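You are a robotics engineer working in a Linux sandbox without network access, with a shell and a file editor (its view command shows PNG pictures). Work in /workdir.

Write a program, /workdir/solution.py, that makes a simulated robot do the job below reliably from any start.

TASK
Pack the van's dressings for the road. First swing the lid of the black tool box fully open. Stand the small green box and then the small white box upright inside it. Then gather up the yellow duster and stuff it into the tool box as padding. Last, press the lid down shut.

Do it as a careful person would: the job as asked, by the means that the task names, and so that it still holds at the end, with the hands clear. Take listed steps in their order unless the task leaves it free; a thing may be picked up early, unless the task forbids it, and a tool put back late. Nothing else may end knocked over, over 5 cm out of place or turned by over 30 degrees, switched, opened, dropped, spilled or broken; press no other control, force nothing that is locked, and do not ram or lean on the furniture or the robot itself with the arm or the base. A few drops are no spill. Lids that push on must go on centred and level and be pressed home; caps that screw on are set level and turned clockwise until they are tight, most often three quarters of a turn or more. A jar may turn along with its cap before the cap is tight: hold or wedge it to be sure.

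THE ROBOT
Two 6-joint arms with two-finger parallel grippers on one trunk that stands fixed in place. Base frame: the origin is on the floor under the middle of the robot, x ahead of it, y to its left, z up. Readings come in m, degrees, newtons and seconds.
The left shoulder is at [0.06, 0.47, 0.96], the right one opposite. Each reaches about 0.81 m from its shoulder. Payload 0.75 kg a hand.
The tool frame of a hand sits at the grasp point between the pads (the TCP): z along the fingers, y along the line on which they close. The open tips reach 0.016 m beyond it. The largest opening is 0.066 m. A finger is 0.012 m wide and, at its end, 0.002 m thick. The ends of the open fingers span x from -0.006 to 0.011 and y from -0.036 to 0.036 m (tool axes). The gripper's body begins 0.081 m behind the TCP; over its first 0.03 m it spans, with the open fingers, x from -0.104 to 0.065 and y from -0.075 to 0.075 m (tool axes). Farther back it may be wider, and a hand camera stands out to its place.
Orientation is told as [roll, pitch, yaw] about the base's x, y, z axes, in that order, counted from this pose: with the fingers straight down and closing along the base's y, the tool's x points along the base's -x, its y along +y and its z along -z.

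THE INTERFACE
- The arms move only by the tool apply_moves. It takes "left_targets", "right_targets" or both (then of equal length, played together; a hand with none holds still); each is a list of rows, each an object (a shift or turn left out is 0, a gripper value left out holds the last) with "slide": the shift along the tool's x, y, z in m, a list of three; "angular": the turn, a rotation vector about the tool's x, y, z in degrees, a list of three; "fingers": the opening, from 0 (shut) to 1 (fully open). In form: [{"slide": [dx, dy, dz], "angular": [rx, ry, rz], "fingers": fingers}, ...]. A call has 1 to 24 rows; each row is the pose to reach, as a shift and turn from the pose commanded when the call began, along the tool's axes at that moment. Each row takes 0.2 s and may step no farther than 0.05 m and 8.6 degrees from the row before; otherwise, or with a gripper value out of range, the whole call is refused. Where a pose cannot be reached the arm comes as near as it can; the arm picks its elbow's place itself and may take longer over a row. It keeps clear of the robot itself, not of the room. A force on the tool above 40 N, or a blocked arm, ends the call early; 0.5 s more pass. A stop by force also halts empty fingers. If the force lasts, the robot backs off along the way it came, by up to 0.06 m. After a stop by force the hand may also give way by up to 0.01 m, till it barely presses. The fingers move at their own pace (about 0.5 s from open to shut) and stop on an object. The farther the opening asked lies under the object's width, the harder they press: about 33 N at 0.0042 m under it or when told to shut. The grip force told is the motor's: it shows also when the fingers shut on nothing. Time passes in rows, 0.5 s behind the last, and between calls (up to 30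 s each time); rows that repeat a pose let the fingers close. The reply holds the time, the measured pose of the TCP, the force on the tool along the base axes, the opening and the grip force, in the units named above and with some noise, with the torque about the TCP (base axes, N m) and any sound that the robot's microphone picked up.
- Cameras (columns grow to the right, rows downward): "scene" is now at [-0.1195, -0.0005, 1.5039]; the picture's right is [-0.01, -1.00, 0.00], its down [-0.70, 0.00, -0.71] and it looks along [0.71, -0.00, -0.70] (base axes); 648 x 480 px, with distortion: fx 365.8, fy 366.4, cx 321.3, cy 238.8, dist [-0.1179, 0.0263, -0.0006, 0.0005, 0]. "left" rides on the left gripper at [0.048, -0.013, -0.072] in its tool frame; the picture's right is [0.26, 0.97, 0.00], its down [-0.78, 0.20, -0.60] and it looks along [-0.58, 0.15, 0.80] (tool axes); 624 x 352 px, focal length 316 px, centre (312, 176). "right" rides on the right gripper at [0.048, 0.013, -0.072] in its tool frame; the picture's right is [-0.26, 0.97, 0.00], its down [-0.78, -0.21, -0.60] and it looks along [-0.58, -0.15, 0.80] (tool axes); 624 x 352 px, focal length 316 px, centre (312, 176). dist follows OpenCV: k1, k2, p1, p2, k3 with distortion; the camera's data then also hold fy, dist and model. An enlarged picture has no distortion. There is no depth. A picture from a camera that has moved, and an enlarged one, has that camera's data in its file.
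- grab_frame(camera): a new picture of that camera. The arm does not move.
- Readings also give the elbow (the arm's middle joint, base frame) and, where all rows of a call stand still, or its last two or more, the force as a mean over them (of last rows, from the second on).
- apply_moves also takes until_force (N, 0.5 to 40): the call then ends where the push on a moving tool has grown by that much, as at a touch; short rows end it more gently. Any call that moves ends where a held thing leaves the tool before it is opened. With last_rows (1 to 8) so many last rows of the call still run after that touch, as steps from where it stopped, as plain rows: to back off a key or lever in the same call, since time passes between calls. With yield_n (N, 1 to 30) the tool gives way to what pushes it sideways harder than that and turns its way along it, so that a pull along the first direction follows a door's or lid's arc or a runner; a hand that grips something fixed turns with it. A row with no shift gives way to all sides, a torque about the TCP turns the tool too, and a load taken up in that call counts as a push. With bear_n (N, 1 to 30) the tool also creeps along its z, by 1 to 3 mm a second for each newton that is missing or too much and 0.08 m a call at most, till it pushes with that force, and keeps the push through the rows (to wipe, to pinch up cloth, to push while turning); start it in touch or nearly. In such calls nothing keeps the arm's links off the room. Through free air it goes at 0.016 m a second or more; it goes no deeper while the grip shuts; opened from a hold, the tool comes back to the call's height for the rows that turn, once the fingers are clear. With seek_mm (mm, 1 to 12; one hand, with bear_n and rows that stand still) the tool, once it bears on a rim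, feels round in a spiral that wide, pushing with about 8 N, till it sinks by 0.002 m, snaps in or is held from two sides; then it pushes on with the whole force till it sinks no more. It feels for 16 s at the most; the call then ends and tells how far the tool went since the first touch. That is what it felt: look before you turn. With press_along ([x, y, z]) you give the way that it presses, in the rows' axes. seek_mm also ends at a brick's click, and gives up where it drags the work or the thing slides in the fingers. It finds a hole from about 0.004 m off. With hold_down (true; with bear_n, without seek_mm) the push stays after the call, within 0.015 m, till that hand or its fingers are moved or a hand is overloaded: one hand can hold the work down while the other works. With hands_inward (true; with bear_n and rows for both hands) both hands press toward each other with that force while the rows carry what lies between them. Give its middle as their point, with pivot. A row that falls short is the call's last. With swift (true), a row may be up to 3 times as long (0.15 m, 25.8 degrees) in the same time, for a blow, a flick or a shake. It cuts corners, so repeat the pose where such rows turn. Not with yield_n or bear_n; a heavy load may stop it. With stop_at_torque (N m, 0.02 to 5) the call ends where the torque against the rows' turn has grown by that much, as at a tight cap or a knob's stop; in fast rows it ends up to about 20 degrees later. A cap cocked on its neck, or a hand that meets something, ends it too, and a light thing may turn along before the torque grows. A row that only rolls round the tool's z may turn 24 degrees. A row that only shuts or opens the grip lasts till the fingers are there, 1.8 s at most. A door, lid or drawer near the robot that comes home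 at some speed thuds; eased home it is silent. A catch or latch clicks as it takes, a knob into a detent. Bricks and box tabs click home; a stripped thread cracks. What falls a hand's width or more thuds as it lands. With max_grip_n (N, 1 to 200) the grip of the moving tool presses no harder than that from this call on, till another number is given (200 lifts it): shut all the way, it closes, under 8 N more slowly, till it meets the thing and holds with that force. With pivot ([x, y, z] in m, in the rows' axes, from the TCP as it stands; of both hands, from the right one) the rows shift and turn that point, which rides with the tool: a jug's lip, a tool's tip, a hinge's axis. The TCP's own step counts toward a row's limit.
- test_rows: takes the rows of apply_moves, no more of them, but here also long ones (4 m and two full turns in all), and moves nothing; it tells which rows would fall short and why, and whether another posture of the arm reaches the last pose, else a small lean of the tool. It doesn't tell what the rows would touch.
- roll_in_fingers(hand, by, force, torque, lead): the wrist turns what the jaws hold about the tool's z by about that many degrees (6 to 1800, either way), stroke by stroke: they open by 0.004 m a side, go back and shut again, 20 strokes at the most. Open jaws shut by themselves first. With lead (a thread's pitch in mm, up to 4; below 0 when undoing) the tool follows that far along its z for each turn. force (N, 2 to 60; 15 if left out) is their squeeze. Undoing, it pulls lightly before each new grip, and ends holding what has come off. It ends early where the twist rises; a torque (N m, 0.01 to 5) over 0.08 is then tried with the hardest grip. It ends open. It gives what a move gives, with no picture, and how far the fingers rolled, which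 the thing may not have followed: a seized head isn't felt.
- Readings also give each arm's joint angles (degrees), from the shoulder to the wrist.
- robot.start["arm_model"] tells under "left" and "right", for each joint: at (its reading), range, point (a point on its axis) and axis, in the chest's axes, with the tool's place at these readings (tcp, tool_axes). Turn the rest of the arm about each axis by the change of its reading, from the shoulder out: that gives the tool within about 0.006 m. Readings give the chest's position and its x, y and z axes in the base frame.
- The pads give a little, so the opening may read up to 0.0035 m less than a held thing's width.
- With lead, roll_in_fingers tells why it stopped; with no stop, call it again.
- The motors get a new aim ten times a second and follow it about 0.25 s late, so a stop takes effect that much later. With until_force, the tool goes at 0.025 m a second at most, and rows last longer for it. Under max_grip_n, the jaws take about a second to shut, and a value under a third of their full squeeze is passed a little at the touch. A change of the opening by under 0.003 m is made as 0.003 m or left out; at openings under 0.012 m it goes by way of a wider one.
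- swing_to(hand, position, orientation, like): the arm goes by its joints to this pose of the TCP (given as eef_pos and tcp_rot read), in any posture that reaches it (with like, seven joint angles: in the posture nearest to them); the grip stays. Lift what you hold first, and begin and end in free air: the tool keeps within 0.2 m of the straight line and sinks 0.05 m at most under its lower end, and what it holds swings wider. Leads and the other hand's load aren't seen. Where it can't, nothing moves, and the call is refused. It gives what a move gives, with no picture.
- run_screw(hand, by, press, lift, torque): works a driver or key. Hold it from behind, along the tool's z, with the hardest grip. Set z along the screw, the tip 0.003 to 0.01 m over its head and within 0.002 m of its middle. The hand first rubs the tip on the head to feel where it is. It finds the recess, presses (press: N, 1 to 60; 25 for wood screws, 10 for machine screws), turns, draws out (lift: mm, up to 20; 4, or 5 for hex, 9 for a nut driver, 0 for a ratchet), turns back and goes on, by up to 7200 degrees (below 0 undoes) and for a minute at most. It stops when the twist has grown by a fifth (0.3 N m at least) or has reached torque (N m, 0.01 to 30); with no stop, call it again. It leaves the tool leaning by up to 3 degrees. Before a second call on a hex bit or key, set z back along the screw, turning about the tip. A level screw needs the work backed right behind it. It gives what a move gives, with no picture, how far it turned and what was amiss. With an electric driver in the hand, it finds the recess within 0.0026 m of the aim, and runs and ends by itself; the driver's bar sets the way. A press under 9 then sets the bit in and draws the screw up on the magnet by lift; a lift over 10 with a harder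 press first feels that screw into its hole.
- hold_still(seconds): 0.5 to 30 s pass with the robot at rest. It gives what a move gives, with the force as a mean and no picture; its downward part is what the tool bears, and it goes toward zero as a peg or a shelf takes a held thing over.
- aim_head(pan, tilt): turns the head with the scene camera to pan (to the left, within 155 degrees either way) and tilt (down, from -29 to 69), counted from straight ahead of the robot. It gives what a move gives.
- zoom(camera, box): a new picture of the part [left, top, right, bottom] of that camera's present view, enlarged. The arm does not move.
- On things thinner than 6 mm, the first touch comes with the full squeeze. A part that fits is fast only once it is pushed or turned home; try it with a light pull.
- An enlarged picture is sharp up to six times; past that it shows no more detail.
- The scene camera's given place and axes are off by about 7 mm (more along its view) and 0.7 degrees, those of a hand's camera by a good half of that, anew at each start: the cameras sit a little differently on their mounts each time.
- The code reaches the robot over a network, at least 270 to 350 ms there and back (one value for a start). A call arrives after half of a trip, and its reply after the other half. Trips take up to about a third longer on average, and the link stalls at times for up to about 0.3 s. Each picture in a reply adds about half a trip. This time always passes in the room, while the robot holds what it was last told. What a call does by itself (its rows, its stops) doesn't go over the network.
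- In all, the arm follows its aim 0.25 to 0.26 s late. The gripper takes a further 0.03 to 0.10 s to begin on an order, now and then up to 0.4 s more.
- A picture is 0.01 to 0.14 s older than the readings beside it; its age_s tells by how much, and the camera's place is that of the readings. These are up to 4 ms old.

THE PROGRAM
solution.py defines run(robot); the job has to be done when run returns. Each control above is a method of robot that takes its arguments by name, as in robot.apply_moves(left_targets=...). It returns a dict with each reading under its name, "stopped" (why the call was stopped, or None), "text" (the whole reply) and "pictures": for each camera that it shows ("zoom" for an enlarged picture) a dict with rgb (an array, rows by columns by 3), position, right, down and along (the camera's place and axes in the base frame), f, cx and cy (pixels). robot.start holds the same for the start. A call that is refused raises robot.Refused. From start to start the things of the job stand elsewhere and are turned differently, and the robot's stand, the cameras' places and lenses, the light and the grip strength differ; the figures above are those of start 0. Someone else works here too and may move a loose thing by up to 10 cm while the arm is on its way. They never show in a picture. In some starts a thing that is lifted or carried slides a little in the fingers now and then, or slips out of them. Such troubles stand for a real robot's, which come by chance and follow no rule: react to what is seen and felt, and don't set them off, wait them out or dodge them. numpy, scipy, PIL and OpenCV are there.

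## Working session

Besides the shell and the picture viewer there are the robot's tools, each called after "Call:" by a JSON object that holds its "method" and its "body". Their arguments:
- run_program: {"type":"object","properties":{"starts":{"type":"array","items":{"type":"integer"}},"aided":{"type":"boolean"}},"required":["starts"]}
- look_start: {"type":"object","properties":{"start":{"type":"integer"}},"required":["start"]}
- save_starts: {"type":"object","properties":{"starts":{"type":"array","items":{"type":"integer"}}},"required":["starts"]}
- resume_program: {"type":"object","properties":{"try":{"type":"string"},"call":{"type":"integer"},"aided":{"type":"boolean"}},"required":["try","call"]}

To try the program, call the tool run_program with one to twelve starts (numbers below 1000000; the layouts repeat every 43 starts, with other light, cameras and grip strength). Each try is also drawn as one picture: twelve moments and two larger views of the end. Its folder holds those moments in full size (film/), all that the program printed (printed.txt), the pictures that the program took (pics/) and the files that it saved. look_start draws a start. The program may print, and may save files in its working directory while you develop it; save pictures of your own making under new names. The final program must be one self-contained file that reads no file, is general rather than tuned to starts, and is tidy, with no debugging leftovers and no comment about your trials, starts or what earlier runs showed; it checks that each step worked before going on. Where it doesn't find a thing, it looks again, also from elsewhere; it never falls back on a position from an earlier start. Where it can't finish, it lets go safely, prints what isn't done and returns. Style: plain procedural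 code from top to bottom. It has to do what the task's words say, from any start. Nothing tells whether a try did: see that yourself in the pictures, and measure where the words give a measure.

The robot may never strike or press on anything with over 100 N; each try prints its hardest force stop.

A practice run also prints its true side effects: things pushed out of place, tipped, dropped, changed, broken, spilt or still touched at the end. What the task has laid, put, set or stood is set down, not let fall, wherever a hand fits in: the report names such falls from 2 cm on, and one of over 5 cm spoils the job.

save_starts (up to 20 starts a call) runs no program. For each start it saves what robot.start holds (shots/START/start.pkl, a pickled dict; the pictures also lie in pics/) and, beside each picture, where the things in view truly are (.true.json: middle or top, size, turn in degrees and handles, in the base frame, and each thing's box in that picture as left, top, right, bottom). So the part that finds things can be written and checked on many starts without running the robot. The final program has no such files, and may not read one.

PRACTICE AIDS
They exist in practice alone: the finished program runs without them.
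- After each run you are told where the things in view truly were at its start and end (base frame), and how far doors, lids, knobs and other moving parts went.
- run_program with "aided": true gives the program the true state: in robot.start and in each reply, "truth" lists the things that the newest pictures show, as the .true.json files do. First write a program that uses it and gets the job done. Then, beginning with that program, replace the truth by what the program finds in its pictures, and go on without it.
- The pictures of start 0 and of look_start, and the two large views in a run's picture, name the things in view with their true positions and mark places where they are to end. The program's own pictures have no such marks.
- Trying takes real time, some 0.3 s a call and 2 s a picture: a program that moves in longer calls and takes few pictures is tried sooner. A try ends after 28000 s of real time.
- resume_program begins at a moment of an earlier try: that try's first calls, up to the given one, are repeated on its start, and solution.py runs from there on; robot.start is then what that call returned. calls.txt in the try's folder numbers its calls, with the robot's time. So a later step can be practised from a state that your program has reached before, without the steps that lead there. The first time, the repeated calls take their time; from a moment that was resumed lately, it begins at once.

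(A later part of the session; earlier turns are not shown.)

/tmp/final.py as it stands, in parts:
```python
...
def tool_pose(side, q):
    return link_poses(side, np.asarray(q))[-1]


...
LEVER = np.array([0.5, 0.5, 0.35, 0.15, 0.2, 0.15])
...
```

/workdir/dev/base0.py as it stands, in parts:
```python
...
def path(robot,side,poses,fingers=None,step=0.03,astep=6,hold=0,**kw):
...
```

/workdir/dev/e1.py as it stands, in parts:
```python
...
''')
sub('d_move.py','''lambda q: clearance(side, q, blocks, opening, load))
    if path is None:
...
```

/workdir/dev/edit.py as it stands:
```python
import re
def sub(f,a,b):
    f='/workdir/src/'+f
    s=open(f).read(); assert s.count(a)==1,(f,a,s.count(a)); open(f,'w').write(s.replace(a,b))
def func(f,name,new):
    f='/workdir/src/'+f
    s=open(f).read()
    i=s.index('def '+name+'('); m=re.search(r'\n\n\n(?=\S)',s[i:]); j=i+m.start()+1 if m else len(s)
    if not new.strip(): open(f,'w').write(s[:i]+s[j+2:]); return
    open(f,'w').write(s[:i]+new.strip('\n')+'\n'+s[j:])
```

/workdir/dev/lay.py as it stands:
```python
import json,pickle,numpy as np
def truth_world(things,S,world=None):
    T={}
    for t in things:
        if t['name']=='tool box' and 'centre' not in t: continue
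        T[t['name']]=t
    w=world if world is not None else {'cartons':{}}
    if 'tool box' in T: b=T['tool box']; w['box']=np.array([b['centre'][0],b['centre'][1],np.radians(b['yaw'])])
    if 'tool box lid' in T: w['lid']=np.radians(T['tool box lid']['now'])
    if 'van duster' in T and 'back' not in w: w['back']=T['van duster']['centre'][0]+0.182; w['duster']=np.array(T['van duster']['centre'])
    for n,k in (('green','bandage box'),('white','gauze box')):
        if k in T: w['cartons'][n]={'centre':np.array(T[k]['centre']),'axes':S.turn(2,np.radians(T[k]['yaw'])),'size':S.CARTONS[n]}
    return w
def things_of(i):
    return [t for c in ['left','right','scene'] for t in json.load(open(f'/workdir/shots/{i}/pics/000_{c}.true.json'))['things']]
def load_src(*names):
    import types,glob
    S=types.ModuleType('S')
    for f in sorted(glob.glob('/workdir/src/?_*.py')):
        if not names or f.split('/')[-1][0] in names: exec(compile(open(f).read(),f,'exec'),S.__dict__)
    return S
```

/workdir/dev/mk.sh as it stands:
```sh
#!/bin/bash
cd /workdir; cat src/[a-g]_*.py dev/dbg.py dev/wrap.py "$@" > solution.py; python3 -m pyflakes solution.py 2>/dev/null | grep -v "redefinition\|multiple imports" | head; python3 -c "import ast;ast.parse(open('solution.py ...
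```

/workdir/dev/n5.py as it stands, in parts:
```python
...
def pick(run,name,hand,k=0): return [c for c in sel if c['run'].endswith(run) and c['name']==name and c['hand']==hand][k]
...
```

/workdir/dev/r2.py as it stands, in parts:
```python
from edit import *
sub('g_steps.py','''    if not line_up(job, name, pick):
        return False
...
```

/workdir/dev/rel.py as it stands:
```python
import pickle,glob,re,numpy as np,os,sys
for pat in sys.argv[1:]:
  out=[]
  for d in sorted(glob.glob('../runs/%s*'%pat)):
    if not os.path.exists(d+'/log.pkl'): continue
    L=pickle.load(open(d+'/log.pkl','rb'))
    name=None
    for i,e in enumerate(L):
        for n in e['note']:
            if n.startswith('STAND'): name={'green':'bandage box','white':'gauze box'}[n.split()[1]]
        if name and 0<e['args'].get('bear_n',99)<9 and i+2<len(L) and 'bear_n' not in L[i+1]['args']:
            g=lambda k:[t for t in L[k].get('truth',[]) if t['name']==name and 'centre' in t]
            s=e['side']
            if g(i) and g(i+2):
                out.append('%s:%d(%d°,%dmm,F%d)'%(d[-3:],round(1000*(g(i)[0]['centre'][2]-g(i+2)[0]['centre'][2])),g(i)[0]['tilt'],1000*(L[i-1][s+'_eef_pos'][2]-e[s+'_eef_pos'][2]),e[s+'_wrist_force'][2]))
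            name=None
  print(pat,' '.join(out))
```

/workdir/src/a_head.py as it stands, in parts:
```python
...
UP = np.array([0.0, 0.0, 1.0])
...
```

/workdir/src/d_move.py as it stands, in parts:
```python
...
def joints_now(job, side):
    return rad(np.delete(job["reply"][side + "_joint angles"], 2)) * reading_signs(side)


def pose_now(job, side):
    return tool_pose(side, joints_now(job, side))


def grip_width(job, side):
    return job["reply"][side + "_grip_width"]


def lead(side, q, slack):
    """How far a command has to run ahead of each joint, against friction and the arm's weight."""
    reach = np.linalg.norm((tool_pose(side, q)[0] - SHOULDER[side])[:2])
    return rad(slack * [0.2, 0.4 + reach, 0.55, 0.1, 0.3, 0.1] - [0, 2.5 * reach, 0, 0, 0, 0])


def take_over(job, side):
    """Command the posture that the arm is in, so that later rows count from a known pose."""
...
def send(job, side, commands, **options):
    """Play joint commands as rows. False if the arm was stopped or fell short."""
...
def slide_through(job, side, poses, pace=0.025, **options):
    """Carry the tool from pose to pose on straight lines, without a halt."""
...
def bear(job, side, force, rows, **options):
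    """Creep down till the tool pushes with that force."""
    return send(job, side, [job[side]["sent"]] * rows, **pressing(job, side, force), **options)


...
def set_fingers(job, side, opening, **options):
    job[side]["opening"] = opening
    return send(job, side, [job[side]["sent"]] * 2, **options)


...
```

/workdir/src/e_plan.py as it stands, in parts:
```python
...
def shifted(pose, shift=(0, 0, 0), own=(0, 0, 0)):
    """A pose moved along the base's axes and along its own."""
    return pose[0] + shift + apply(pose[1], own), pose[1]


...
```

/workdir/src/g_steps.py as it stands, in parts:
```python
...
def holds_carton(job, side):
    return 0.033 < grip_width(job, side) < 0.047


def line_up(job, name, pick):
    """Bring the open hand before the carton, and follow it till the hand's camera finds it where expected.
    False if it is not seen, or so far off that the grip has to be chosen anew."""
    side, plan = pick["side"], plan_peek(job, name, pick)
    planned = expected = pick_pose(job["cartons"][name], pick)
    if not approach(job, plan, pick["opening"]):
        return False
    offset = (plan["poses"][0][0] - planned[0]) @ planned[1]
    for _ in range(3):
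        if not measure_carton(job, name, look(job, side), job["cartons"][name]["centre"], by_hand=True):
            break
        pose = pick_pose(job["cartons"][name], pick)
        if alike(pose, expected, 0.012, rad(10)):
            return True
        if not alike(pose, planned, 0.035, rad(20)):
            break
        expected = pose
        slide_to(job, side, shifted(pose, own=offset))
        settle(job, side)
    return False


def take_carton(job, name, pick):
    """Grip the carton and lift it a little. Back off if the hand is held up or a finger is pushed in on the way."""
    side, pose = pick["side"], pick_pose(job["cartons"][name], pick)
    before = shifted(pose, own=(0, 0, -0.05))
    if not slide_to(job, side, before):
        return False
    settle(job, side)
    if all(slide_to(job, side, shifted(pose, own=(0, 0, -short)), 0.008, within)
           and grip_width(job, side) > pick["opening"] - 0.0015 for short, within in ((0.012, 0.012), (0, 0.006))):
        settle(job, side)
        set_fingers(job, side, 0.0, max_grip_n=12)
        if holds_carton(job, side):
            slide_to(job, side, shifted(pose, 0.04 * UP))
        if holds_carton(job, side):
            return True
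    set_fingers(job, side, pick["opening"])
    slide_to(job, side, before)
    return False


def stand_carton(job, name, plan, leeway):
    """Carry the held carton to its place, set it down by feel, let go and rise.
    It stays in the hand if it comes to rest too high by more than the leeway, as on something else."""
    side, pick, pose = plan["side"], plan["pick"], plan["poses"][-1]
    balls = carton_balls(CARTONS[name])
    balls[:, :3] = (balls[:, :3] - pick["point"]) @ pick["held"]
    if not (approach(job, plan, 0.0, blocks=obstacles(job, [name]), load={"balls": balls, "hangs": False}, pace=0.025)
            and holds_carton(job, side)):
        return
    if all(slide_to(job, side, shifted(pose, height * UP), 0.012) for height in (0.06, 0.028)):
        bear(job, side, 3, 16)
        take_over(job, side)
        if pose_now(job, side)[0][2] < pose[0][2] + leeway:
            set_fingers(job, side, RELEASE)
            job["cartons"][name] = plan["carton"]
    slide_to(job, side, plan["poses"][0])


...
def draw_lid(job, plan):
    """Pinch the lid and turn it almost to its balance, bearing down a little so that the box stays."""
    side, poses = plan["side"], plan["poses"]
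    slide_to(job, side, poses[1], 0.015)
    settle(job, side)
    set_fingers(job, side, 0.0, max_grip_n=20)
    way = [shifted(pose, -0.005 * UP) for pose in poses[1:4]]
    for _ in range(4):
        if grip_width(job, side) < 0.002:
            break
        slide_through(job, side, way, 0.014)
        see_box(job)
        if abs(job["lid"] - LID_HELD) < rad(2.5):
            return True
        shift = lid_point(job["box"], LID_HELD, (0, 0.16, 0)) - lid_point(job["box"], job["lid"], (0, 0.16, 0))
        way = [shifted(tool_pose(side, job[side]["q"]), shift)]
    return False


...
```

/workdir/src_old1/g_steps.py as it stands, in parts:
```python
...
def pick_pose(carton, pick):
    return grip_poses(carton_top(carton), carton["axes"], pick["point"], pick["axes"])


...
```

```bash
cd /workdir/dev && cp -r ../src ../src_old8 && cat > r3.py <<'E'
from edit import *
func('d_move.py','settle','''
def settle(job, side):
    """Take out what is left between the wanted and the measured posture, unless something holds the tool back."""
    arm, before = job[side], np.inf
    for _ in range(3):
        left = np.linalg.norm(pose_now(job, side)[0] - tool_pose(side, arm["q"])[0])
        if left < 0.003 or left > max(0.009, before - 0.002):
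            return
        miss, before = arm["q"] - joints_now(job, side), left
        way = np.sign(miss) * (np.abs(miss) * LEVER > 0.0012)
        arm["trim"] = arm["trim"] + np.clip(miss, -0.02, 0.02) * (way * arm["slack"] > 0.9)
        arm["slack"] = np.where(way != 0, way, arm["slack"])
        send(job, side, [arm["q"] + lead(side, arm["q"], arm["slack"]) + arm["trim"]] * 2)
''')
func('d_move.py','lag','')
func('d_move.py','slide_to','''
def touch_down(job, side, deepest):
    """Lower the hand by feel, at most about that far, till it sinks no more."""
    heights = [np.inf, pose_now(job, side)[0][2]]
    while heights[-2] - heights[-1] > 0.003 and heights[1] - heights[-1] < deepest:
        bear(job, side, 3, 12)
        heights.append(pose_now(job, side)[0][2])
    take_over(job, side)


def slide_to(job, side, pose, pace=0.025, within=0.012):
    """Slide to a pose, also past a stop that the joints' friction causes. False if the tool is held back."""
    for _ in range(3):
        way = pose[0] - tool_pose(side, job[side]["q"])[0]
        through = slide_through(job, side, [pose], pace)
        left = pose[0] - pose_now(job, side)[0]
        if through:
            return left @ way <= within * np.linalg.norm(way) and np.linalg.norm(left) < 0.02
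        if np.linalg.norm(way) - np.linalg.norm(left) < 0.004:
            break
    return False
''')
func('g_steps.py','take_carton','''
def take_carton(job, name, pick):
    """Close in step by step, grip the carton and lift it a little.
    Back off if the hand is held up or a finger is pushed in on the way."""
    side, pose = pick["side"], pick_pose(job["cartons"][name], pick)
    before, *steps = (shifted(pose, own=(0, 0, z)) for z in np.linspace(-0.05, 0, 5))
    if not slide_to(job, side, before):
        return False
    settle(job, side)
    if all(slide_to(job, side, step, 0.008, 0.006) and grip_width(job, side) > pick["opening"] - 0.0015
           for step in steps):
        settle(job, side)
        set_fingers(job, side, 0.0, max_grip_n=12)
        if holds_carton(job, side):
            slide_to(job, side, shifted(pose, 0.04 * UP))
        if holds_carton(job, side):
            return True
    set_fingers(job, side, pick["opening"])
    slide_to(job, side, before)
    return False
''')
sub('g_steps.py','''        bear(job, side, 3, 16)
        take_over(job, side)
''','''        touch_down(job, side, 0.04)
''')
sub('g_steps.py','''        for _ in range(4):
            bear(job, side, 3, 24)
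        take_over(job, side)
''','''        touch_down(job, side, 0.5)
''')
E
python3 r3.py && grep -n "lag(\|settle(job, side, \|within" ../src/*.py; cat > st.py <<'E'
import pickle,glob,re,numpy as np,os,sys
from lay import *
S=load_src('a','b')
out=[]
for d in sorted(sum([glob.glob('../runs/%s*'%p) for p in sys.argv[1:]],[])):
    if not os.path.exists(d+'/log.pkl'): continue
    L=pickle.load(open(d+'/log.pkl','rb'))
    def lag(e,s):
        q=np.radians(np.delete(e[s+'_joint angles'],2))*([1]*6 if s=='right' else [-1,1,1,-1,1,-1])
        return 1000*np.linalg.norm(S.tool_pose(s,e['want'][s])[0]-S.tool_pose(s,q)[0])
    for i,e in enumerate(L):
        s=e['side']
        if e['tag']=='apply_moves' and e['rows']==2 and not e['args'] and L[i-1]['tag']=='apply_moves' and L[i-1]['side']==s and np.allclose(e['want'][s],L[i-1]['want'][s]):
            a,b=lag(L[i-1],s),lag(e,s)
            if b>max(7,a-2): out.append((round(a,1),round(b,1),d[-12:],i+1))
print(*out,sep='\n')
E
python3 st.py 033 034 035 036 037
```

```text
../src/b_geom.py:105:def within_limits(q):
../src/b_geom.py:228:    good = np.flatnonzero(within_limits(q))
../src/d_move.py:134:def slide_to(job, side, pose, pace=0.025, within=0.012):
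../src/d_move.py:141:            return left @ way <= within * np.linalg.norm(way) and np.linalg.norm(left) < 0.02
../src/e_plan.py:18:    return postures, within_limits(postures).all(0) & (np.abs(np.diff(postures, axis=0)) < rad(45)).all((0, 2))
../src/f_see.py:221:    within, inner, outer, beyond = (sample(view, plain, inner + t * (outer - inner)).reshape(-1, 12, 3, 4, 4).mean(-2)
../src/f_see.py:224:    shading = np.nan_to_num(np.minimum((beyond - outer) * np.sign(rise), (inner - within) * np.sign(rise)))
../src/f_see.py:252:    """The carton of that size which best fits a picture within a span of a point, its score, and the surprise.
../src/f_see.py:349:    """Which points the camera cannot see for the tool box, and for what may hang over its rim within a margin."""
(np.float64(6.7), np.float64(8.9), '033_start177', 115)
(np.float64(7.6), np.float64(7.6), '034_start216', 61)
(np.float64(4.4), np.float64(7.7), '034_start240', 42)
(np.float64(3.9), np.float64(10.0), '034_start240', 44)
(np.float64(8.3), np.float64(8.3), '034_start240', 51)
(np.float64(3.7), np.float64(7.6), '034_start243', 69)
(np.float64(3.5), np.float64(7.9), '035_start221', 55)
(np.float64(7.4), np.float64(7.4), '036_start150', 65)
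(np.float64(6.2), np.float64(7.1), '036_start174', 85)
(np.float64(7.0), np.float64(11.4), '036_start180', 68)
(np.float64(11.1), np.float64(10.8), '037_start178', 23)
(np.float64(10.8), np.float64(9.3), '037_start178', 24)
(np.float64(9.3), np.float64(8.5), '037_start178', 25)
(np.float64(10.9), np.float64(10.9), '037_start178', 42)
```

```bash
cd /workdir/dev && cat > r4.py <<'E'
from edit import *
sub('d_move.py','''if left < 0.003 or left > max(0.009, before - 0.002):''','''if left < 0.003 or left > 0.009 and abs(left - before) < 0.002:''')
E
python3 r4.py; python3 showlog.py ../runs/034_start240 38 54 | cut -c1-150; python3 showlog.py ../runs/036_start180 64 72 | cut -c1-150;  python3 showlog.py ../runs/034_start243 66 76 | cut -c1-150
```

```text
   # fitbox [0.401 0.052] 147.9 lid 105.2  0.42
38 zoom scene
   # fit green up [ 0.063 -0.097  0.866] 1 0.96 0.01
   # fit green lying [ 0.071 -0.103  0.853] 3 0.76 0.12
   # measure_carton green -> True
   # TAKE green left room 0.017
   # plan_peek green left room 0.012 pick None cpu 0.0
39 ap l 88.6 [300 470 1154] e [0 0 -3] F [4 -1 -4] g65.8/0
40 ap l 97.2 [91 -97 1193] e .. F [0 -5 9] g65.8/0
41 ap l 100.9 [48 -93 947] e [-1 4 -1] F [1 32 -6] g65.8/0
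42 ap l 102.2 [48 -94 941] e [-1 3 -7] F [1 33 -6] g65.8/0
43 ap l 103.5 [48 -97 944] e [-1 0 -4] F [1 36 -7] g65.8/0
44 ap l 104.8 [48 -96 937] e [-1 0 -10] F [-1 -37 5] g65.8/0
45 grab_frame left
   # fit green up [ 0.064 -0.106  0.861] -1 0.96 0.01
   # fit green lying [ 0.071 -0.111  0.85 ] 2 0.72 0.12
   # measure_carton green -> True
   # line_up green -> True
46 ap l 108.0 [82 -100 926] e [1 1 -4] F [-1 -5 6] g65.8/0
47 ap l 109.4 [83 -101 926] e [2 0 -4] F [-1 -6 -2] g65.8/0
48 ap l 110.7 [82 -101 930] e [1 0 0] F [-1 19 -8] g65.8/0
49 ap l 113.3 [82 -100 883] e [1 1 -9] F [2 -39 0] g65.8/0
50 ap l 114.9 [82 -100 872] e [1 1 -8] F [1 -14 0] g65.8/0
51 ap l 116.1 [82 -100 872] e [1 1 -8] F [0 3 -6] g65.8/0
52 ap l 117.5 [80 -101 878] e [-1 1 -3] F [1 -12 -5] g65.8/0
53 ap l 118.7 [81 -102 882] e [1 -1 2] F [1 -34 -1] g65.8/0
54 ap l 121.8 [81 -102 884] e [1 -1 3] F [0 1 0] g39.0/9 G[64 -100 866]-179/0
64 ap r 145.0 [498 -316 912] e [0 -1 -2] F [-1 -2 4] g38.7/11 G[493 -301 913]14/90
65 ap r 146.5 [498 -315 951] e [0 0 -2] F [-4 0 -9] g38.7/12 G[494 -300 954]-37/90
   # take_carton green -> True
   # STAND green room 0.017 [0.54  0.008 0.916]
66 ap r 152.2 [529 -19 1045] e [-11 -27 11] F [6 4 7] g38.7/12 G[521 -18 1035]-136/10
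67 ap r 153.8 [535 8 1028] e [-5 0 -5] F [6 5 8] g38.7/11 G[528 8 1019]-132/1
68 ap r 155.2 [538 6 1022] e [-3 -1 -11] F [-22 -20 -9] g38.7/12 G[531 7 1013]-132/1
69 ap r 156.4 [542 7 1029] e [2 -1 -4] F [-22 -20 -8] g38.7/11 G[535 7 1020]-133/1
70 ap r 157.6 [541 8 1033] e [2 0 -1] F [4 2 -5] g38.7/11 G[535 8 1024]-132/1
71 ap r 159.7 [541 8 996] e [1 1 2] F [12 12 5] g38.7/11 G[534 9 987]-133/1
72 ap r 161.3 [539 8 957] e [-1 1 -4] F [0 -1 4] g38.7/12 G[533 9 948]-132/1
   # fitbox [0.348 0.108] -89.8 lid 104.3  0.63
66 zoom scene
   # fit white up [ 0.077 -0.106  0.873] -89 0.99 0.01
   # fit white lying [ 0.081 -0.108  0.853] -1 0.80 0.12
   # measure_carton white -> True
   # TAKE white left room 0.029
   # plan_peek white left room 0.028 pick None cpu 0.0
67 ap l 159.0 [80 -46 967] e [4 -16 22] F [0 -3 4] g65.6/0
68 ap l 160.3 [78 -29 942] e [2 1 -3] F [1 2 2] g65.6/0
69 ap l 161.5 [76 -27 938] e [1 3 -7] F [1 -20 0] g65.6/0
70 ap l 162.7 [76 -29 942] e [0 1 -3] F [0 0 -6] g65.6/0
71 ap l 163.9 [76 -31 945] e [0 0 1] F [1 -3 -6] g65.6/0
72 grab_frame left
   # fit white up [ 0.084 -0.104  0.872] -91 0.87 0.01
   # fit white lying [ 0.097 -0.177  0.839] 0 0.76 0.12
   # measure_carton white -> True
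   # line_up white -> True
73 ap l 167.9 [80 -90 947] e [-1 1 2] F [-1 21 -4] g65.6/0
74 ap l 169.1 [79 -92 944] e [-1 0 -1] F [-1 23 -5] g65.6/0
75 ap l 171.2 [80 -101 907] e [-1 1 -1] F [1 -5 6] g65.6/0
76 ap l 172.6 [80 -103 894] e [-1 2 -3] F [-1 3 4] g65.6/0
```

```bash
cd /workdir/dev && ./mk.sh
```

```text
(no output)
```

Call:
{"method": "run_program", "body": {"starts": [264,280,293,294,299,284,291,258,262,267,271,274], "aided": true}}

```text
start 264: the program ran to its end; ended at 466 s after 184 calls; force stops 0; side effects: none; picture: runs/038_start264/film.png
truly, at the start (base frame, m): tool box lid middle [0.397, -0.065, 1.12], turned to 68.0 degrees (shut 0.0, open 105.0); bandage box middle [0.348, -0.142, 0.912], turned 53.0 degrees; tool box top [0.391, 0.04, 0.884], turned -177.0 degrees; gauze box middle [0.405, -0.308, 0.92], turned 141.0 degrees; van duster middle [0.423, 0.45, 0.881], its own corners [[0.234, 0.546, 0.882], [0.246, 0.344, 0.881], [0.604, 0.36, 0.881], [0.593, 0.562, 0.881]], 100% lying open; tool box middle [0.391, 0.04, 0.941], turned -177.0 degrees; loading list board middle [0.591, 0.5, 1.242], turned -90.0 degrees; torch middle [0.37, 0.65, 0.902], turned -70.0 degrees; gate key middle [0.591, -0.305, 1.25], turned -90.0 degrees; cleaning list board middle [0.591, 0.3, 1.242], turned -90.0 degrees; daily check board middle [0.591, 0.7, 1.242], turned -90.0 degrees; kiosk key middle [0.591, -0.23, 1.25], turned -90.0 degrees; ramp key middle [0.591, -0.155, 1.25], turned -90.0 degrees
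truly, at the end (base frame, m): tool box lid middle [0.391, 0.042, 1.047], turned to -0.0 degrees (shut 0.0, open 105.0); bandage box middle [0.344, 0.003, 0.916], turned 13.0 degrees; gauze box middle [0.262, 0.05, 0.924], turned 33.0 degrees; van duster middle [0.43, 0.042, 0.902], its own corners [[0.448, 0.06, 0.885], [0.381, 0.07, 0.89], [0.402, -0.03, 0.886], [0.486, 0.08, 0.886]], 25% lying open; tool box middle [0.391, 0.041, 0.941], turned -177.0 degrees; loading list board middle [0.591, 0.5, 1.242], turned -90.0 degrees; torch middle [0.37, 0.65, 0.902], turned -70.0 degrees; gate key middle [0.591, -0.305, 1.25], turned -90.0 degrees; cleaning list board middle [0.591, 0.3, 1.242], turned -90.0 degrees; daily check board middle [0.591, 0.7, 1.242], turned -90.0 degrees; kiosk key middle [0.591, -0.23, 1.25], turned -90.0 degrees; ramp key middle [0.591, -0.155, 1.25], turned -91.0 degrees
truly, parts that move: tool box lid turns from 0 (shut) to 105 (open) degrees: 68 at the start, -0 to 105 on the way, -0 at the end

start 280: the program ran to its end; ended at 426 s after 172 calls; force stops 0; side effects: none; picture: runs/038_start280/film.png
truly, at the start (base frame, m): tool box lid middle [0.447, -0.062, 1.12], turned to 68.0 degrees (shut 0.0, open 105.0); bandage box middle [0.445, -0.318, 0.912], turned -154.0 degrees; tool box top [0.449, 0.043, 0.884], turned 179.0 degrees; gauze box middle [0.402, -0.398, 0.92], turned 92.0 degrees; van duster middle [0.473, 0.35, 0.881], its own corners [[0.284, 0.446, 0.882], [0.296, 0.244, 0.881], [0.654, 0.26, 0.881], [0.643, 0.462, 0.881]], 100% lying open; tool box middle [0.449, 0.043, 0.941], turned 179.0 degrees; torch middle [0.42, 0.55, 0.902], turned -70.0 degrees; gate key middle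 [0.641, -0.405, 1.25], turned -90.0 degrees; loading list board middle [0.641, 0.4, 1.242], turned -90.0 degrees; kiosk key middle [0.641, -0.33, 1.25], turned -90.0 degrees; daily check board middle [0.641, 0.6, 1.242], turned -90.0 degrees; ramp key middle [0.641, -0.255, 1.25], turned -90.0 degrees; cleaning list board middle [0.641, 0.2, 1.242], turned -90.0 degrees
truly, at the end (base frame, m): tool box lid middle [0.449, 0.045, 1.047], turned to -0.0 degrees (shut 0.0, open 105.0); bandage box middle [0.343, 0.036, 0.916], turned -106.0 degrees; gauze box middle [0.425, 0.022, 0.924], turned 104.0 degrees; van duster middle [0.517, 0.053, 0.908], its own corners [[0.492, 0.104, 0.886], [0.525, 0.023, 0.885], [0.504, -0.026, 0.885], [0.54, 0.107, 0.886]], 21% lying open; tool box middle [0.449, 0.044, 0.941], turned 179.0 degrees; torch middle [0.42, 0.55, 0.902], turned -70.0 degrees; gate key middle [0.641, -0.405, 1.25], turned -90.0 degrees; loading list board middle [0.641, 0.4, 1.242], turned -90.0 degrees; kiosk key middle [0.641, -0.33, 1.25], turned -90.0 degrees; daily check board middle [0.641, 0.6, 1.242], turned -90.0 degrees; ramp key middle [0.641, -0.255, 1.25], turned -90.0 degrees; cleaning list board middle [0.641, 0.2, 1.242], turned -90.0 degrees
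truly, parts that move: tool box lid turns from 0 (shut) to 105 (open) degrees: 68 at the start, -0 to 105 on the way, -0 at the end

start 293: the program ran to its end; ended at 496 s after 193 calls; force stops 0; side effects: none; picture: runs/038_start293/film.png
truly, at the start (base frame, m): tool box lid middle [0.492, -0.079, 1.12], turned to 68.0 degrees (shut 0.0, open 105.0); bandage box middle [0.394, -0.209, 0.912], turned 61.0 degrees; tool box top [0.507, 0.025, 0.884], turned 172.0 degrees; gauze box middle [0.48, -0.24, 0.92], turned 35.0 degrees; van duster middle [0.523, 0.4, 0.881], its own corners [[0.334, 0.496, 0.882], [0.346, 0.294, 0.881], [0.704, 0.31, 0.881], [0.693, 0.512, 0.881]], 100% lying open; tool box middle [0.507, 0.025, 0.941], turned 172.0 degrees; torch middle [0.47, 0.6, 0.902], turned -70.0 degrees; loading list board middle [0.691, 0.45, 1.242], turned -90.0 degrees; gate key middle [0.691, -0.355, 1.25], turned -90.0 degrees; daily check board middle [0.691, 0.65, 1.242], turned -90.0 degrees; kiosk key middle [0.691, -0.28, 1.25], turned -90.0 degrees
truly, at the end (base frame, m): tool box lid middle [0.507, 0.026, 1.047], turned to -0.0 degrees (shut 0.0, open 105.0); tool box top [0.507, 0.025, 0.884], turned 172.0 degrees; gauze box middle [0.518, -0.008, 0.924], turned -64.0 degrees; van duster middle [0.436, 0.032, 0.926], its own corners [[0.448, 0.049, 0.887], [0.374, 0.044, 0.889], [0.447, 0.003, 0.885], [0.528, 0.045, 0.886]], 27% lying open; tool box middle [0.507, 0.025, 0.941], turned 172.0 degrees; torch middle [0.47, 0.6, 0.902], turned -70.0 degrees; loading list board middle [0.691, 0.45, 1.242], turned -90.0 degrees; gate key middle [0.691, -0.355, 1.25], turned -90.0 degrees; daily check board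 middle [0.691, 0.65, 1.242], turned -90.0 degrees; kiosk key middle [0.691, -0.28, 1.25], turned -90.0 degrees
truly, parts that move: tool box lid turns from 0 (shut) to 105 (open) degrees: 68 at the start, -0 to 105 on the way, -0 at the end

start 294: the program ran to its end; ended at 477 s after 180 calls; force stops 0; side effects: none; picture: runs/038_start294/film.png
truly, at the start (base frame, m): tool box lid middle [0.367, -0.159, 1.12], turned to 68.0 degrees (shut 0.0, open 105.0); bandage box middle [0.272, -0.34, 0.912], turned 82.0 degrees; tool box top [0.365, -0.054, 0.884], turned -179.0 degrees; gauze box middle [0.343, -0.308, 0.92], turned -81.0 degrees; van duster middle [0.373, 0.4, 0.881], its own corners [[0.184, 0.496, 0.882], [0.196, 0.294, 0.881], [0.554, 0.31, 0.881], [0.543, 0.512, 0.881]], 100% lying open; tool box middle [0.365, -0.054, 0.941], turned -179.0 degrees; loading list board middle [0.541, 0.45, 1.242], turned -90.0 degrees; gate key middle [0.541, -0.355, 1.25], turned -90.0 degrees; torch middle [0.32, 0.6, 0.902], turned -70.0 degrees; daily check board middle [0.541, 0.65, 1.242], turned -90.0 degrees; kiosk key middle [0.541, -0.28, 1.25], turned -90.0 degrees; cleaning list board middle [0.541, 0.25, 1.242], turned -90.0 degrees; ramp key middle [0.541, -0.205, 1.25], turned -90.0 degrees
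truly, at the end (base frame, m): tool box lid middle [0.366, -0.053, 1.047], turned to -0.0 degrees (shut 0.0, open 105.0); bandage box middle [0.265, -0.054, 0.916], turned -106.0 degrees; gauze box middle [0.372, -0.053, 0.924], turned 143.0 degrees; van duster middle [0.473, -0.036, 0.909], its own corners [[0.511, -0.05, 0.885], [0.441, -0.009, 0.885], [0.388, 0.014, 0.888], [0.494, -0.106, 0.887]], 23% lying open; tool box middle [0.366, -0.054, 0.941], turned -179.0 degrees; loading list board middle [0.541, 0.45, 1.242], turned -90.0 degrees; gate key middle [0.541, -0.354, 1.25], turned -90.0 degrees; torch middle [0.32, 0.6, 0.902], turned -70.0 degrees; kiosk key middle [0.541, -0.279, 1.25], turned -96.0 degrees; daily check board middle [0.541, 0.65, 1.242], turned -90.0 degrees; cleaning list board middle [0.541, 0.25, 1.242], turned -90.0 degrees; ramp key middle [0.541, -0.204, 1.25], turned -86.0 degrees
truly, parts that move: tool box lid turns from 0 (shut) to 105 (open) degrees: 68 at the start, -0 to 105 on the way, -0 at the end

start 299: the program ran to its end; ended at 444 s after 185 calls; force stops 0; side effects: none; picture: runs/038_start299/film.png
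truly, at the start (base frame, m): tool box lid middle [0.46, -0.088, 1.12], turned to 68.0 degrees (shut 0.0, open 105.0); bandage box middle [0.424, -0.259, 0.912], turned 84.0 degrees; tool box top [0.458, 0.017, 0.884], turned -179.0 degrees; gauze box middle [0.384, -0.364, 0.92], turned 0.0 degrees; van duster middle [0.473, 0.4, 0.881], its own corners [[0.284, 0.496, 0.882], [0.296, 0.294, 0.881], [0.654, 0.31, 0.881], [0.643, 0.512, 0.881]], 100% lying open; tool box middle [0.458, 0.017, 0.941], turned -179.0 degrees; torch middle [0.42, 0.6, 0.902], turned -70.0 degrees; loading list board middle [0.641, 0.45, 1.242], turned -90.0 degrees; gate key middle [0.641, -0.355, 1.25], turned -90.0 degrees; daily check board middle [0.641, 0.65, 1.242], turned -90.0 degrees; kiosk key middle [0.641, -0.28, 1.25], turned -90.0 degrees; cleaning list board middle [0.641, 0.25, 1.242], turned -90.0 degrees; ramp key middle [0.641, -0.205, 1.25], turned -90.0 degrees
truly, at the end (base frame, m): tool box lid middle [0.458, 0.019, 1.047], turned to -0.0 degrees (shut 0.0, open 105.0); bandage box middle [0.372, 0.003, 0.916], turned -44.0 degrees; gauze box middle [0.474, 0.007, 0.924], turned 137.0 degrees; van duster middle [0.544, 0.021, 0.909], its own corners [[0.455, 0.055, 0.886], [0.482, -0.051, 0.915], [0.552, -0.06, 0.886], [0.545, 0.078, 0.886]], 22% lying open; tool box middle [0.458, 0.018, 0.941], turned -179.0 degrees; torch middle [0.42, 0.6, 0.902], turned -70.0 degrees; loading list board middle [0.641, 0.45, 1.242], turned -90.0 degrees; gate key middle [0.641, -0.355, 1.25], turned -90.0 degrees; daily check board middle [0.641, 0.65, 1.242], turned -90.0 degrees; kiosk key middle [0.641, -0.28, 1.25], turned -90.0 degrees; cleaning list board middle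 [0.641, 0.25, 1.242], turned -90.0 degrees; ramp key middle [0.641, -0.205, 1.25], turned -90.0 degrees
truly, parts that move: tool box lid turns from 0 (shut) to 105 (open) degrees: 68 at the start, -0 to 105 on the way, -0 at the end

start 284: the program ran to its end; ended at 321 s after 126 calls; force stops 0; side effects: none; picture: runs/038_start284/film.png
truly, at the start (base frame, m): tool box lid middle [0.437, 0.126, 1.12], turned to 68.0 degrees (shut 0.0, open 105.0); bandage box middle [0.424, -0.432, 0.912], turned 17.0 degrees; tool box top [0.438, 0.021, 0.884], turned 0.0 degrees; gauze box middle [0.421, -0.323, 0.92], turned 175.0 degrees; van duster middle [0.473, 0.3, 0.881], its own corners [[0.284, 0.396, 0.882], [0.296, 0.194, 0.881], [0.654, 0.21, 0.881], [0.643, 0.412, 0.881]], 100% lying open; tool box middle [0.438, 0.021, 0.941], turned 0.0 degrees; torch middle [0.42, 0.5, 0.902], turned -70.0 degrees; gate key middle [0.641, -0.455, 1.25], turned -90.0 degrees; kiosk key middle [0.641, -0.38, 1.25], turned -90.0 degrees; daily check board middle [0.641, 0.55, 1.242], turned -90.0 degrees; loading list board middle [0.641, 0.35, 1.242], turned -90.0 degrees; ramp key middle [0.641, -0.305, 1.25], turned -90.0 degrees
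truly, at the end (base frame, m): tool box lid middle [0.438, 0.02, 1.047], turned to -0.0 degrees (shut 0.0, open 105.0); bandage box middle [0.328, 0.047, 0.916], turned 104.0 degrees; tool box top [0.438, 0.021, 0.884], turned 0.0 degrees; van duster middle [0.338, 0.003, 0.908], its own corners [[0.344, 0.092, 0.885], [0.318, 0.01, 0.95], [0.305, 0.049, 0.89], [0.398, -0.036, 0.885]], 21% lying open; tool box middle [0.438, 0.021, 0.941], turned 0.0 degrees; torch middle [0.42, 0.5, 0.902], turned -70.0 degrees; gate key middle [0.641, -0.455, 1.25], turned -90.0 degrees; kiosk key middle [0.641, -0.38, 1.25], turned -90.0 degrees; daily check board middle [0.641, 0.55, 1.242], turned -90.0 degrees; loading list board middle [0.641, 0.35, 1.242], turned -90.0 degrees; ramp key middle [0.641, -0.305, 1.25], turned -90.0 degrees
truly, parts that move: tool box lid turns from 0 (shut) to 105 (open) degrees: 68 at the start, -0 to 105 on the way, -0 at the end

start 291: the program ran to its end; ended at 464 s after 184 calls; force stops 0; side effects: none; picture: runs/038_start291/film.png
truly, at the start (base frame, m): tool box lid middle [0.513, 0.181, 1.12], turned to 68.0 degrees (shut 0.0, open 105.0); bandage box middle [0.5, -0.172, 0.912], turned 11.0 degrees; tool box top [0.496, 0.077, 0.884], turned -9.0 degrees; gauze box middle [0.422, -0.256, 0.92], turned -46.0 degrees; van duster middle [0.523, 0.45, 0.881], its own corners [[0.334, 0.546, 0.882], [0.346, 0.344, 0.881], [0.704, 0.36, 0.881], [0.693, 0.562, 0.881]], 100% lying open; tool box middle [0.496, 0.077, 0.941], turned -9.0 degrees; torch middle [0.47, 0.65, 0.902], turned -70.0 degrees; loading list board middle [0.691, 0.5, 1.242], turned -90.0 degrees; gate key middle [0.691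, -0.305, 1.25], turned -90.0 degrees; cleaning list board middle [0.691, 0.3, 1.242], turned -90.0 degrees
truly, at the end (base frame, m): tool box lid middle [0.495, 0.076, 1.047], turned to -0.0 degrees (shut 0.0, open 105.0); bandage box middle [0.485, 0.096, 0.916], turned -52.0 degrees; gauze box middle [0.385, 0.07, 0.924], turned -98.0 degrees; van duster middle [0.553, 0.074, 0.909], its own corners [[0.567, 0.13, 0.887], [0.56, 0.121, 0.885], [0.499, 0.053, 0.885], [0.601, 0.09, 0.885]], 19% lying open; tool box middle [0.495, 0.077, 0.941], turned -9.0 degrees; torch middle [0.47, 0.65, 0.902], turned -70.0 degrees; loading list board middle [0.691, 0.501, 1.242], turned -90.0 degrees; gate key middle [0.691, -0.305, 1.25], turned -90.0 degrees; cleaning list board middle [0.691, 0.299, 1.242], turned -73.0 degrees
truly, parts that move: tool box lid turns from 0 (shut) to 105 (open) degrees: 68 at the start, -0 to 105 on the way, -0 at the end

start 258: the program ran to its end; ended at 293 s after 120 calls; force stops 0; side effects: none; picture: runs/038_start258/film.png
truly, at the start (base frame, m): tool box lid middle [0.363, 0.076, 1.12], turned to 68.0 degrees (shut 0.0, open 105.0); bandage box middle [0.404, -0.296, 0.912], turned -122.0 degrees; gauze box middle [0.35, -0.454, 0.92], turned 109.0 degrees; van duster middle [0.473, 0.35, 0.881], its own corners [[0.284, 0.446, 0.882], [0.296, 0.244, 0.881], [0.654, 0.26, 0.881], [0.643, 0.462, 0.881]], 100% lying open; tool box middle [0.443, 0.008, 0.941], turned 50.0 degrees; torch middle [0.42, 0.55, 0.902], turned -70.0 degrees; gate key middle [0.641, -0.405, 1.25], turned -90.0 degrees; loading list board middle [0.641, 0.4, 1.242], turned -90.0 degrees; kiosk key middle [0.641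, -0.33, 1.25], turned -90.0 degrees; daily check board middle [0.641, 0.6, 1.242], turned -90.0 degrees; ramp key middle [0.641, -0.255, 1.25], turned -90.0 degrees; cleaning list board middle [0.641, 0.2, 1.242], turned -90.0 degrees
truly, at the end (base frame, m): tool box lid middle [0.444, 0.007, 1.047], turned to -0.0 degrees (shut 0.0, open 105.0); van duster middle [0.511, 0.083, 0.899], its own corners [[0.487, 0.043, 0.885], [0.479, 0.113, 0.887], [0.523, 0.136, 0.885], [0.478, 0.079, 0.885]], 22% lying open; tool box middle [0.443, 0.008, 0.941], turned 50.0 degrees; torch middle [0.42, 0.55, 0.902], turned -70.0 degrees; gate key middle [0.641, -0.405, 1.25], turned -90.0 degrees; loading list board middle [0.641, 0.4, 1.242], turned -90.0 degrees; kiosk key middle [0.641, -0.33, 1.25], turned -90.0 degrees; daily check board middle [0.641, 0.6, 1.242], turned -90.0 degrees; ramp key middle [0.641, -0.255, 1.25], turned -90.0 degrees; cleaning list board middle [0.641, 0.2, 1.242], turned -90.0 degrees
truly, parts that move: tool box lid turns from 0 (shut) to 105 (open) degrees: 68 at the start, -0 to 105 on the way, -0 at the end

start 262: the program ran to its end; ended at 317 s after 124 calls; force stops 0; side effects: none; picture: runs/038_start262/film.png
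truly, at the start (base frame, m): tool box lid middle [0.352, 0.108, 1.12], turned to 68.0 degrees (shut 0.0, open 105.0); bandage box middle [0.33, -0.278, 0.912], turned -96.0 degrees; gauze box middle [0.39, -0.357, 0.92], turned -174.0 degrees; van duster middle [0.473, 0.4, 0.881], its own corners [[0.284, 0.496, 0.882], [0.296, 0.294, 0.881], [0.654, 0.31, 0.881], [0.643, 0.512, 0.881]], 100% lying open; tool box middle [0.439, 0.048, 0.941], turned 55.0 degrees; torch middle [0.42, 0.6, 0.902], turned -70.0 degrees; loading list board middle [0.641, 0.45, 1.242], turned -90.0 degrees; gate key middle [0.641, -0.355, 1.25], turned -90.0 degrees; kiosk key middle [0.641, -0.28, 1.25], turned -90.0 degrees; daily check board middle [0.641, 0.65, 1.242], turned -90.0 degrees; cleaning list board middle [0.641, 0.25, 1.242], turned -90.0 degrees; ramp key middle [0.641, -0.205, 1.25], turned -90.0 degrees
truly, at the end (base frame, m): tool box lid middle [0.441, 0.047, 1.047], turned to -0.0 degrees (shut 0.0, open 105.0); bandage box middle [0.404, -0.02, 0.916], turned 26.0 degrees; tool box top [0.44, 0.048, 0.884], turned 55.0 degrees; gauze box middle [0.422, 0.07, 0.924], turned -111.0 degrees; van duster middle [0.525, 0.151, 0.9], its own corners [[0.452, 0.158, 0.89], [0.461, 0.105, 0.885], [0.557, 0.101, 0.885], [0.484, 0.152, 0.885]], 19% lying open; tool box middle [0.44, 0.048, 0.941], turned 55.0 degrees; torch middle [0.42, 0.6, 0.902], turned -70.0 degrees; loading list board middle [0.641, 0.45, 1.242], turned -90.0 degrees; gate key middle [0.641, -0.355, 1.25], turned -90.0 degrees; kiosk key middle [0.641, -0.28, 1.25], turned -90.0 degrees; daily check board middle [0.641, 0.65, 1.242], turned -90.0 degrees; cleaning list board middle [0.641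, 0.25, 1.242], turned -90.0 degrees; ramp key middle [0.641, -0.205, 1.25], turned -90.0 degrees
truly, parts that move: tool box lid turns from 0 (shut) to 105 (open) degrees: 68 at the start, -0 to 105 on the way, -0 at the end

start 267: the program ran to its end; ended at 389 s after 161 calls; force stops 0; side effects: none; picture: runs/038_start267/film.png
truly, at the start (base frame, m): tool box lid middle [0.338, 0.043, 1.12], turned to 68.0 degrees (shut 0.0, open 105.0); bandage box middle [0.383, -0.354, 0.912], turned 176.0 degrees; gauze box middle [0.397, -0.222, 0.92], turned -93.0 degrees; van duster middle [0.473, 0.4, 0.881], its own corners [[0.284, 0.496, 0.882], [0.296, 0.294, 0.881], [0.654, 0.31, 0.881], [0.643, 0.512, 0.881]], 100% lying open; tool box middle [0.443, 0.042, 0.941], turned 89.0 degrees; torch middle [0.42, 0.6, 0.902], turned -70.0 degrees; loading list board middle [0.641, 0.45, 1.242], turned -90.0 degrees; gate key middle [0.641, -0.355, 1.25], turned -90.0 degrees; kiosk key middle [0.641, -0.28, 1.25], turned -90.0 degrees; daily check board middle [0.641, 0.65, 1.242], turned -90.0 degrees; cleaning list board middle [0.641, 0.25, 1.242], turned -90.0 degrees; ramp key middle [0.641, -0.205, 1.25], turned -90.0 degrees
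truly, at the end (base frame, m): tool box lid middle [0.445, 0.042, 1.047], turned to -0.0 degrees (shut 0.0, open 105.0); bandage box middle [0.457, 0.173, 0.916], turned 121.0 degrees; gauze box middle [0.458, -0.026, 0.924], turned -106.0 degrees; van duster middle [0.441, 0.087, 0.909], its own corners [[0.472, 0.142, 0.885], [0.455, 0.123, 0.896], [0.463, 0.078, 0.885], [0.408, 0.039, 0.885]], 15% lying open; tool box middle [0.443, 0.042, 0.941], turned 89.0 degrees; torch middle [0.42, 0.6, 0.902], turned -70.0 degrees; loading list board middle [0.641, 0.45, 1.242], turned -90.0 degrees; gate key middle [0.641, -0.355, 1.25], turned -90.0 degrees; kiosk key middle [0.641, -0.28, 1.25], turned -90.0 degrees; daily check board middle [0.641, 0.65, 1.242], turned -90.0 degrees; cleaning list board middle [0.641, 0.25, 1.242], turned -90.0 degrees; ramp key middle [0.641, -0.205, 1.25], turned -90.0 degrees
truly, parts that move: tool box lid turns from 0 (shut) to 105 (open) degrees: 68 at the start, -0 to 105 on the way, -0 at the end

start 271: the program ran to its end; ended at 440 s after 180 calls; force stops 0; side effects: none; picture: runs/038_start271/film.png
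truly, at the start (base frame, m): tool box lid middle [0.368, -0.027, 1.12], turned to 68.0 degrees (shut 0.0, open 105.0); bandage box middle [0.488, -0.347, 0.912], turned 84.0 degrees; gauze box middle [0.381, -0.455, 0.92], turned 134.0 degrees; van duster middle [0.523, 0.35, 0.881], its own corners [[0.334, 0.446, 0.882], [0.346, 0.244, 0.881], [0.704, 0.26, 0.881], [0.693, 0.462, 0.881]], 100% lying open; tool box middle [0.469, 0.003, 0.941], turned 107.0 degrees; torch middle [0.47, 0.55, 0.902], turned -70.0 degrees; gate key middle [0.691, -0.405, 1.25], turned -90.0 degrees; loading list board middle [0.691, 0.4, 1.242], turned -90.0 degrees; kiosk key middle [0.691, -0.33, 1.25], turned -90.0 degrees; daily check board middle [0.691, 0.6, 1.242], turned -90.0 degrees
truly, at the end (base frame, m): tool box lid middle [0.471, 0.003, 1.047], turned to -0.0 degrees (shut 0.0, open 105.0); bandage box middle [0.448, 0.076, 0.916], turned 162.0 degrees; gauze box middle [0.451, -0.007, 0.924], turned 89.0 degrees; van duster middle [0.474, -0.08, 0.9], its own corners [[0.446, -0.043, 0.942], [0.472, -0.002, 0.908], [0.396, -0.029, 0.907], [0.512, -0.104, 0.885]], 21% lying open; tool box middle [0.47, 0.003, 0.941], turned 107.0 degrees; torch middle [0.47, 0.55, 0.902], turned -70.0 degrees; gate key middle [0.691, -0.405, 1.25], turned -90.0 degrees; loading list board middle [0.691, 0.4, 1.242], turned -90.0 degrees; kiosk key middle [0.691, -0.33, 1.25], turned -90.0 degrees; daily check board middle [0.691, 0.6, 1.242], turned -90.0 degrees
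truly, parts that move: tool box lid turns from 0 (shut) to 105 (open) degrees: 68 at the start, -0 to 105 on the way, -0 at the end

start 274: the program ran to its end; ended at 444 s after 182 calls; force stops 0; side effects: none; picture: runs/038_start274/film.png
truly, at the start (base frame, m): tool box lid middle [0.549, 0.073, 1.12], turned to 68.0 degrees (shut 0.0, open 105.0); bandage box middle [0.345, -0.216, 0.912], turned -15.0 degrees; gauze box middle [0.492, -0.383, 0.92], turned 100.0 degrees; van duster middle [0.473, 0.4, 0.881], its own corners [[0.284, 0.496, 0.882], [0.296, 0.294, 0.881], [0.654, 0.31, 0.881], [0.643, 0.512, 0.881]], 100% lying open; tool box middle [0.444, 0.072, 0.941], turned -89.0 degrees; torch middle [0.42, 0.6, 0.902], turned -70.0 degrees; loading list board middle [0.641, 0.45, 1.242], turned -90.0 degrees; gate key middle [0.641, -0.355, 1.25], turned -90.0 degrees; kiosk key middle [0.641, -0.28, 1.25], turned -90.0 degrees; daily check board middle [0.641, 0.65, 1.242], turned -90.0 degrees; cleaning list board middle [0.641, 0.25, 1.242], turned -90.0 degrees; ramp key middle [0.641, -0.205, 1.25], turned -90.0 degrees
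truly, at the end (base frame, m): tool box lid middle [0.431, 0.073, 1.047], turned to -0.0 degrees (shut 0.0, open 105.0); gauze box middle [0.43, 0.092, 0.924], turned -77.0 degrees; van duster middle [0.409, -0.001, 0.906], its own corners [[0.449, 0.053, 0.89], [0.433, 0.058, 0.885], [0.43, 0.016, 0.886], [0.393, -0.064, 0.885]], 17% lying open; tool box middle [0.432, 0.073, 0.941], turned -94.0 degrees; torch middle [0.42, 0.6, 0.902], turned -70.0 degrees; loading list board middle [0.641, 0.45, 1.242], turned -90.0 degrees; gate key middle [0.641, -0.355, 1.25], turned -90.0 degrees; kiosk key middle [0.641, -0.28, 1.25], turned -90.0 degrees; daily check board middle [0.641, 0.65, 1.242], turned -90.0 degrees; cleaning list board middle [0.648, 0.25, 1.242], turned -89.0 degrees; ramp key middle [0.641, -0.205, 1.25], turned -90.0 degrees
truly, parts that move: tool box lid turns from 0 (shut) to 105 (open) degrees: 68 at the start, -0 to 105 on the way, -0 at the end
```

```bash
cd /workdir/dev; python3 rep.py ../runs/038_* | cut -c1-260; python3 rel.py 038; python3 picks.py 038 | tail -15;  python3 pinch.py 038 | tail -15
```

```text
038_start258 L0 b[-125    3   36] t0 g[-12  21  44] t0 cloth max[163  59  27] box moved 0/0 F34 cpu33 117:click
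     o o Tg33 Sg22 !measure_carton Tw48 Sw20 !measure_carton D13 c0/0 c357/0 c308/0 press 
038_start262 L4 b[-76 -10  36] t0 g[ 8 27 44] t0 cloth max[191  61  46] box moved 1/1 F35 cpu37 121:click
     o o Tg33 Sg21 !measure_carton Tw48 Sw21 !measure_carton D17 c0/0 c371/0 c350/0 press 
038_start264 L6 b[49 35 36] t0 g[128 -16  44] t0 cloth max[128  94  12] box moved 1/1 F34 cpu47 181:click
     !measure_carton o o !measure_carton !measure_carton !measure_carton !measure_carton !measure_carton Tg8 Sg21 Tg27 Sg22 !measure_carton Tw44 Sw23 Tw30 Sw14 !measure_carton D14 c755/0 c0/0 c387/0 press 
038_start267 L9 b[131 -12  36] t0 g[-68 -16  44] t0 cloth max[97 59 23] box moved 1/0 F33 cpu38 158:click
     o o Tg33 !measure_carton !line_up Tg33 Sg23 Tg32 Sg14 !measure_carton Tw48 Sw20 !measure_carton D21 c0/0 c228/0 c233/0 press 
038_start271 L13 b[76  0 36] t0 g[-4 21 44] t0 cloth max[152  80  28] box moved 1/1 F35 cpu44 177:click
     o o Tg33 Sg23 Tg24 Sg24 !measure_carton Tw48 Sw23 Tw27 Sw20 !measure_carton D19 c0/0 c289/0 c288/0 press 
038_start274 L16 b[-129  -10   36] t0 g[-19  -3  44] t0 cloth max[155  49  31] box moved 12/12 F32 cpu37 173:click
     o o Tg22 Sg23 Tg19 Sg23 !measure_carton Tw48 Sw23 Tw17 Sw25 !measure_carton D23 c325/0 c308/0 c188/0 draw press 
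038_start280 L22 b[106  10  36] t0 g[24 22 44] t0 cloth max[125  94  19] box moved 1/1 F36 cpu37 169:click
     o o Tg31 Sg23 Tg20 Sg21 !measure_carton Tw48 Sw23 Tw20 Sw20 !measure_carton D20 c705/0 c302/0 c249/0 press 
038_start284 L26 b[-110   26   36] t0 g[-4 14 44] t0 cloth max[188  75  14] box moved 0/0 F33 cpu31 123:click
     o o Tg33 Sg22 !measure_carton Tw48 Sw19 !measure_carton D24 c406/0 c333/0 c383/0 press 
038_start291 L33 b[-13  17  36] t0 g[-108  -24   44] t0 cloth max[106  93  25] box moved 1/1 F35 cpu42 181:click
     o o Tg33 Sg23 Tg18 Sg26 !measure_carton !measure_carton Tw48 Sw23 Tw17 Sw22 !measure_carton D25 c579/0 c300/0 c278/0 press 
038_start293 L35 b[87 14 36] t0 g[-15  31  44] t0 cloth max[159  76  22] box moved 0/0 F34 cpu41 190:click
     o o Tg13 Sg23 Tg33 Sg27 !measure_carton Tw19 Sw48 Tw29 !measure_carton !line_up Tw30 Sw22 !measure_carton D27 c721/0 c451/0 c425/0 press 
038_start294 L36 b[101  -2  36] t0 g[-6 -1 44] t0 cloth max[166  73  15] box moved 1/1 F33 cpu57 177:click
     o o !measure_carton Tg17 Sg18 Tg19 Sg21 !measure_carton Tw20 Sw20 Tw17 Sw19 !measure_carton D21 c815/0 c438/0 c332/0 press 
038_start299 L41 b[86 13 36] t0 g[-16  11  44] t0 cloth max[151  94  35] box moved 0/0 F34 cpu40 182:click
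     o o !measure_carton Tg22 Sg23 Tg23 Sg27 !measure_carton Tw48 Sw23 Tw26 Sw19 !measure_carton D20 c503/0 c247/0 c376/0 press 
038 258:1(1°,0mm,F5) 258:1(3°,0mm,F7) 262:0(0°,2mm,F7) 262:0(1°,3mm,F8) 264:3(6°,0mm,F9) 264:1(2°,0mm,F6) 264:1(5°,0mm,F7) 264:1(1°,0mm,F8) 267:2(4°,0mm,F6) 267:1(1°,1mm,F7) 267:0(0°,0mm,F9) 271:4(6°,0mm,F8) 271:3(4°,1mm,F7) 271:3(6°,0mm,F5) 271:2(5°,0mm,F7) 274:1(2°,0mm,F8) 274:1(2°,0mm,F10) 274:0(1°,0mm,F7) 274:0(0°,0mm,F3) 280:3(5°,0mm,F8) 280:0(0°,0mm,F8) 280:0(2°,0mm,F8) 280:1(1°,0mm,F9) 284:1(0°,0mm,F6) 284:0(0°,0mm,F9) 291:3(6°,1mm,F7) 291:0(0°,0mm,F12) 291:2(5°,0mm,F7) 291:0(0°,0mm,F5) 293:1(2°,0mm,F7) 293:1(1°,0mm,F9) 293:2(4°,0mm,F8) 293:1(2°,1mm,F4) 294:1(2°,0mm,F7) 294:1(0°,0mm,F-2) 294:1(2°,0mm,F7) 294:0(0°,0mm,F10) 299:2(6°,0mm,F8) 299:0(0°,0mm,F7) 299:4(7°,0mm,F8) 299:0(0°,0mm,F9)
038_start291 g l room18 op65 pushed0 miss-7 lag-1 dh-16 ds0 da-13 g38 tw0 ln0 tilt14 tiltafter0 f9 [ 0. 62. -2.]
038_start294 g l room19 op65 pushed0 miss-8 lag0 dh-22 ds0 da-22 g40 tw-9 ln-7 tilt16 tiltafter5 f9 [-6. 60. -6.]
41
37 miss -1.4160701517517722 2.675938674293753 lag 1.218704668672451
blend scene 0 4.1489887685865625
blend scene 0.25 3.002444173439495
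blend scene 0.5 3.021192718489263
blend scene 0.75 4.189619443905706
blend scene 1 5.8558165905466515
12 12
0 6 6
0.2 3 3
0.4 2 2
0.5 0 0
0.6 0 0
0.7 1 1
0.8 0 0
038_start267 l F18 ok1 mx 0.72 (-0.51) my 0.10 lean 1.4 (0.9) yaw 7 xy [41. 42.] z896.7 g3.7
```

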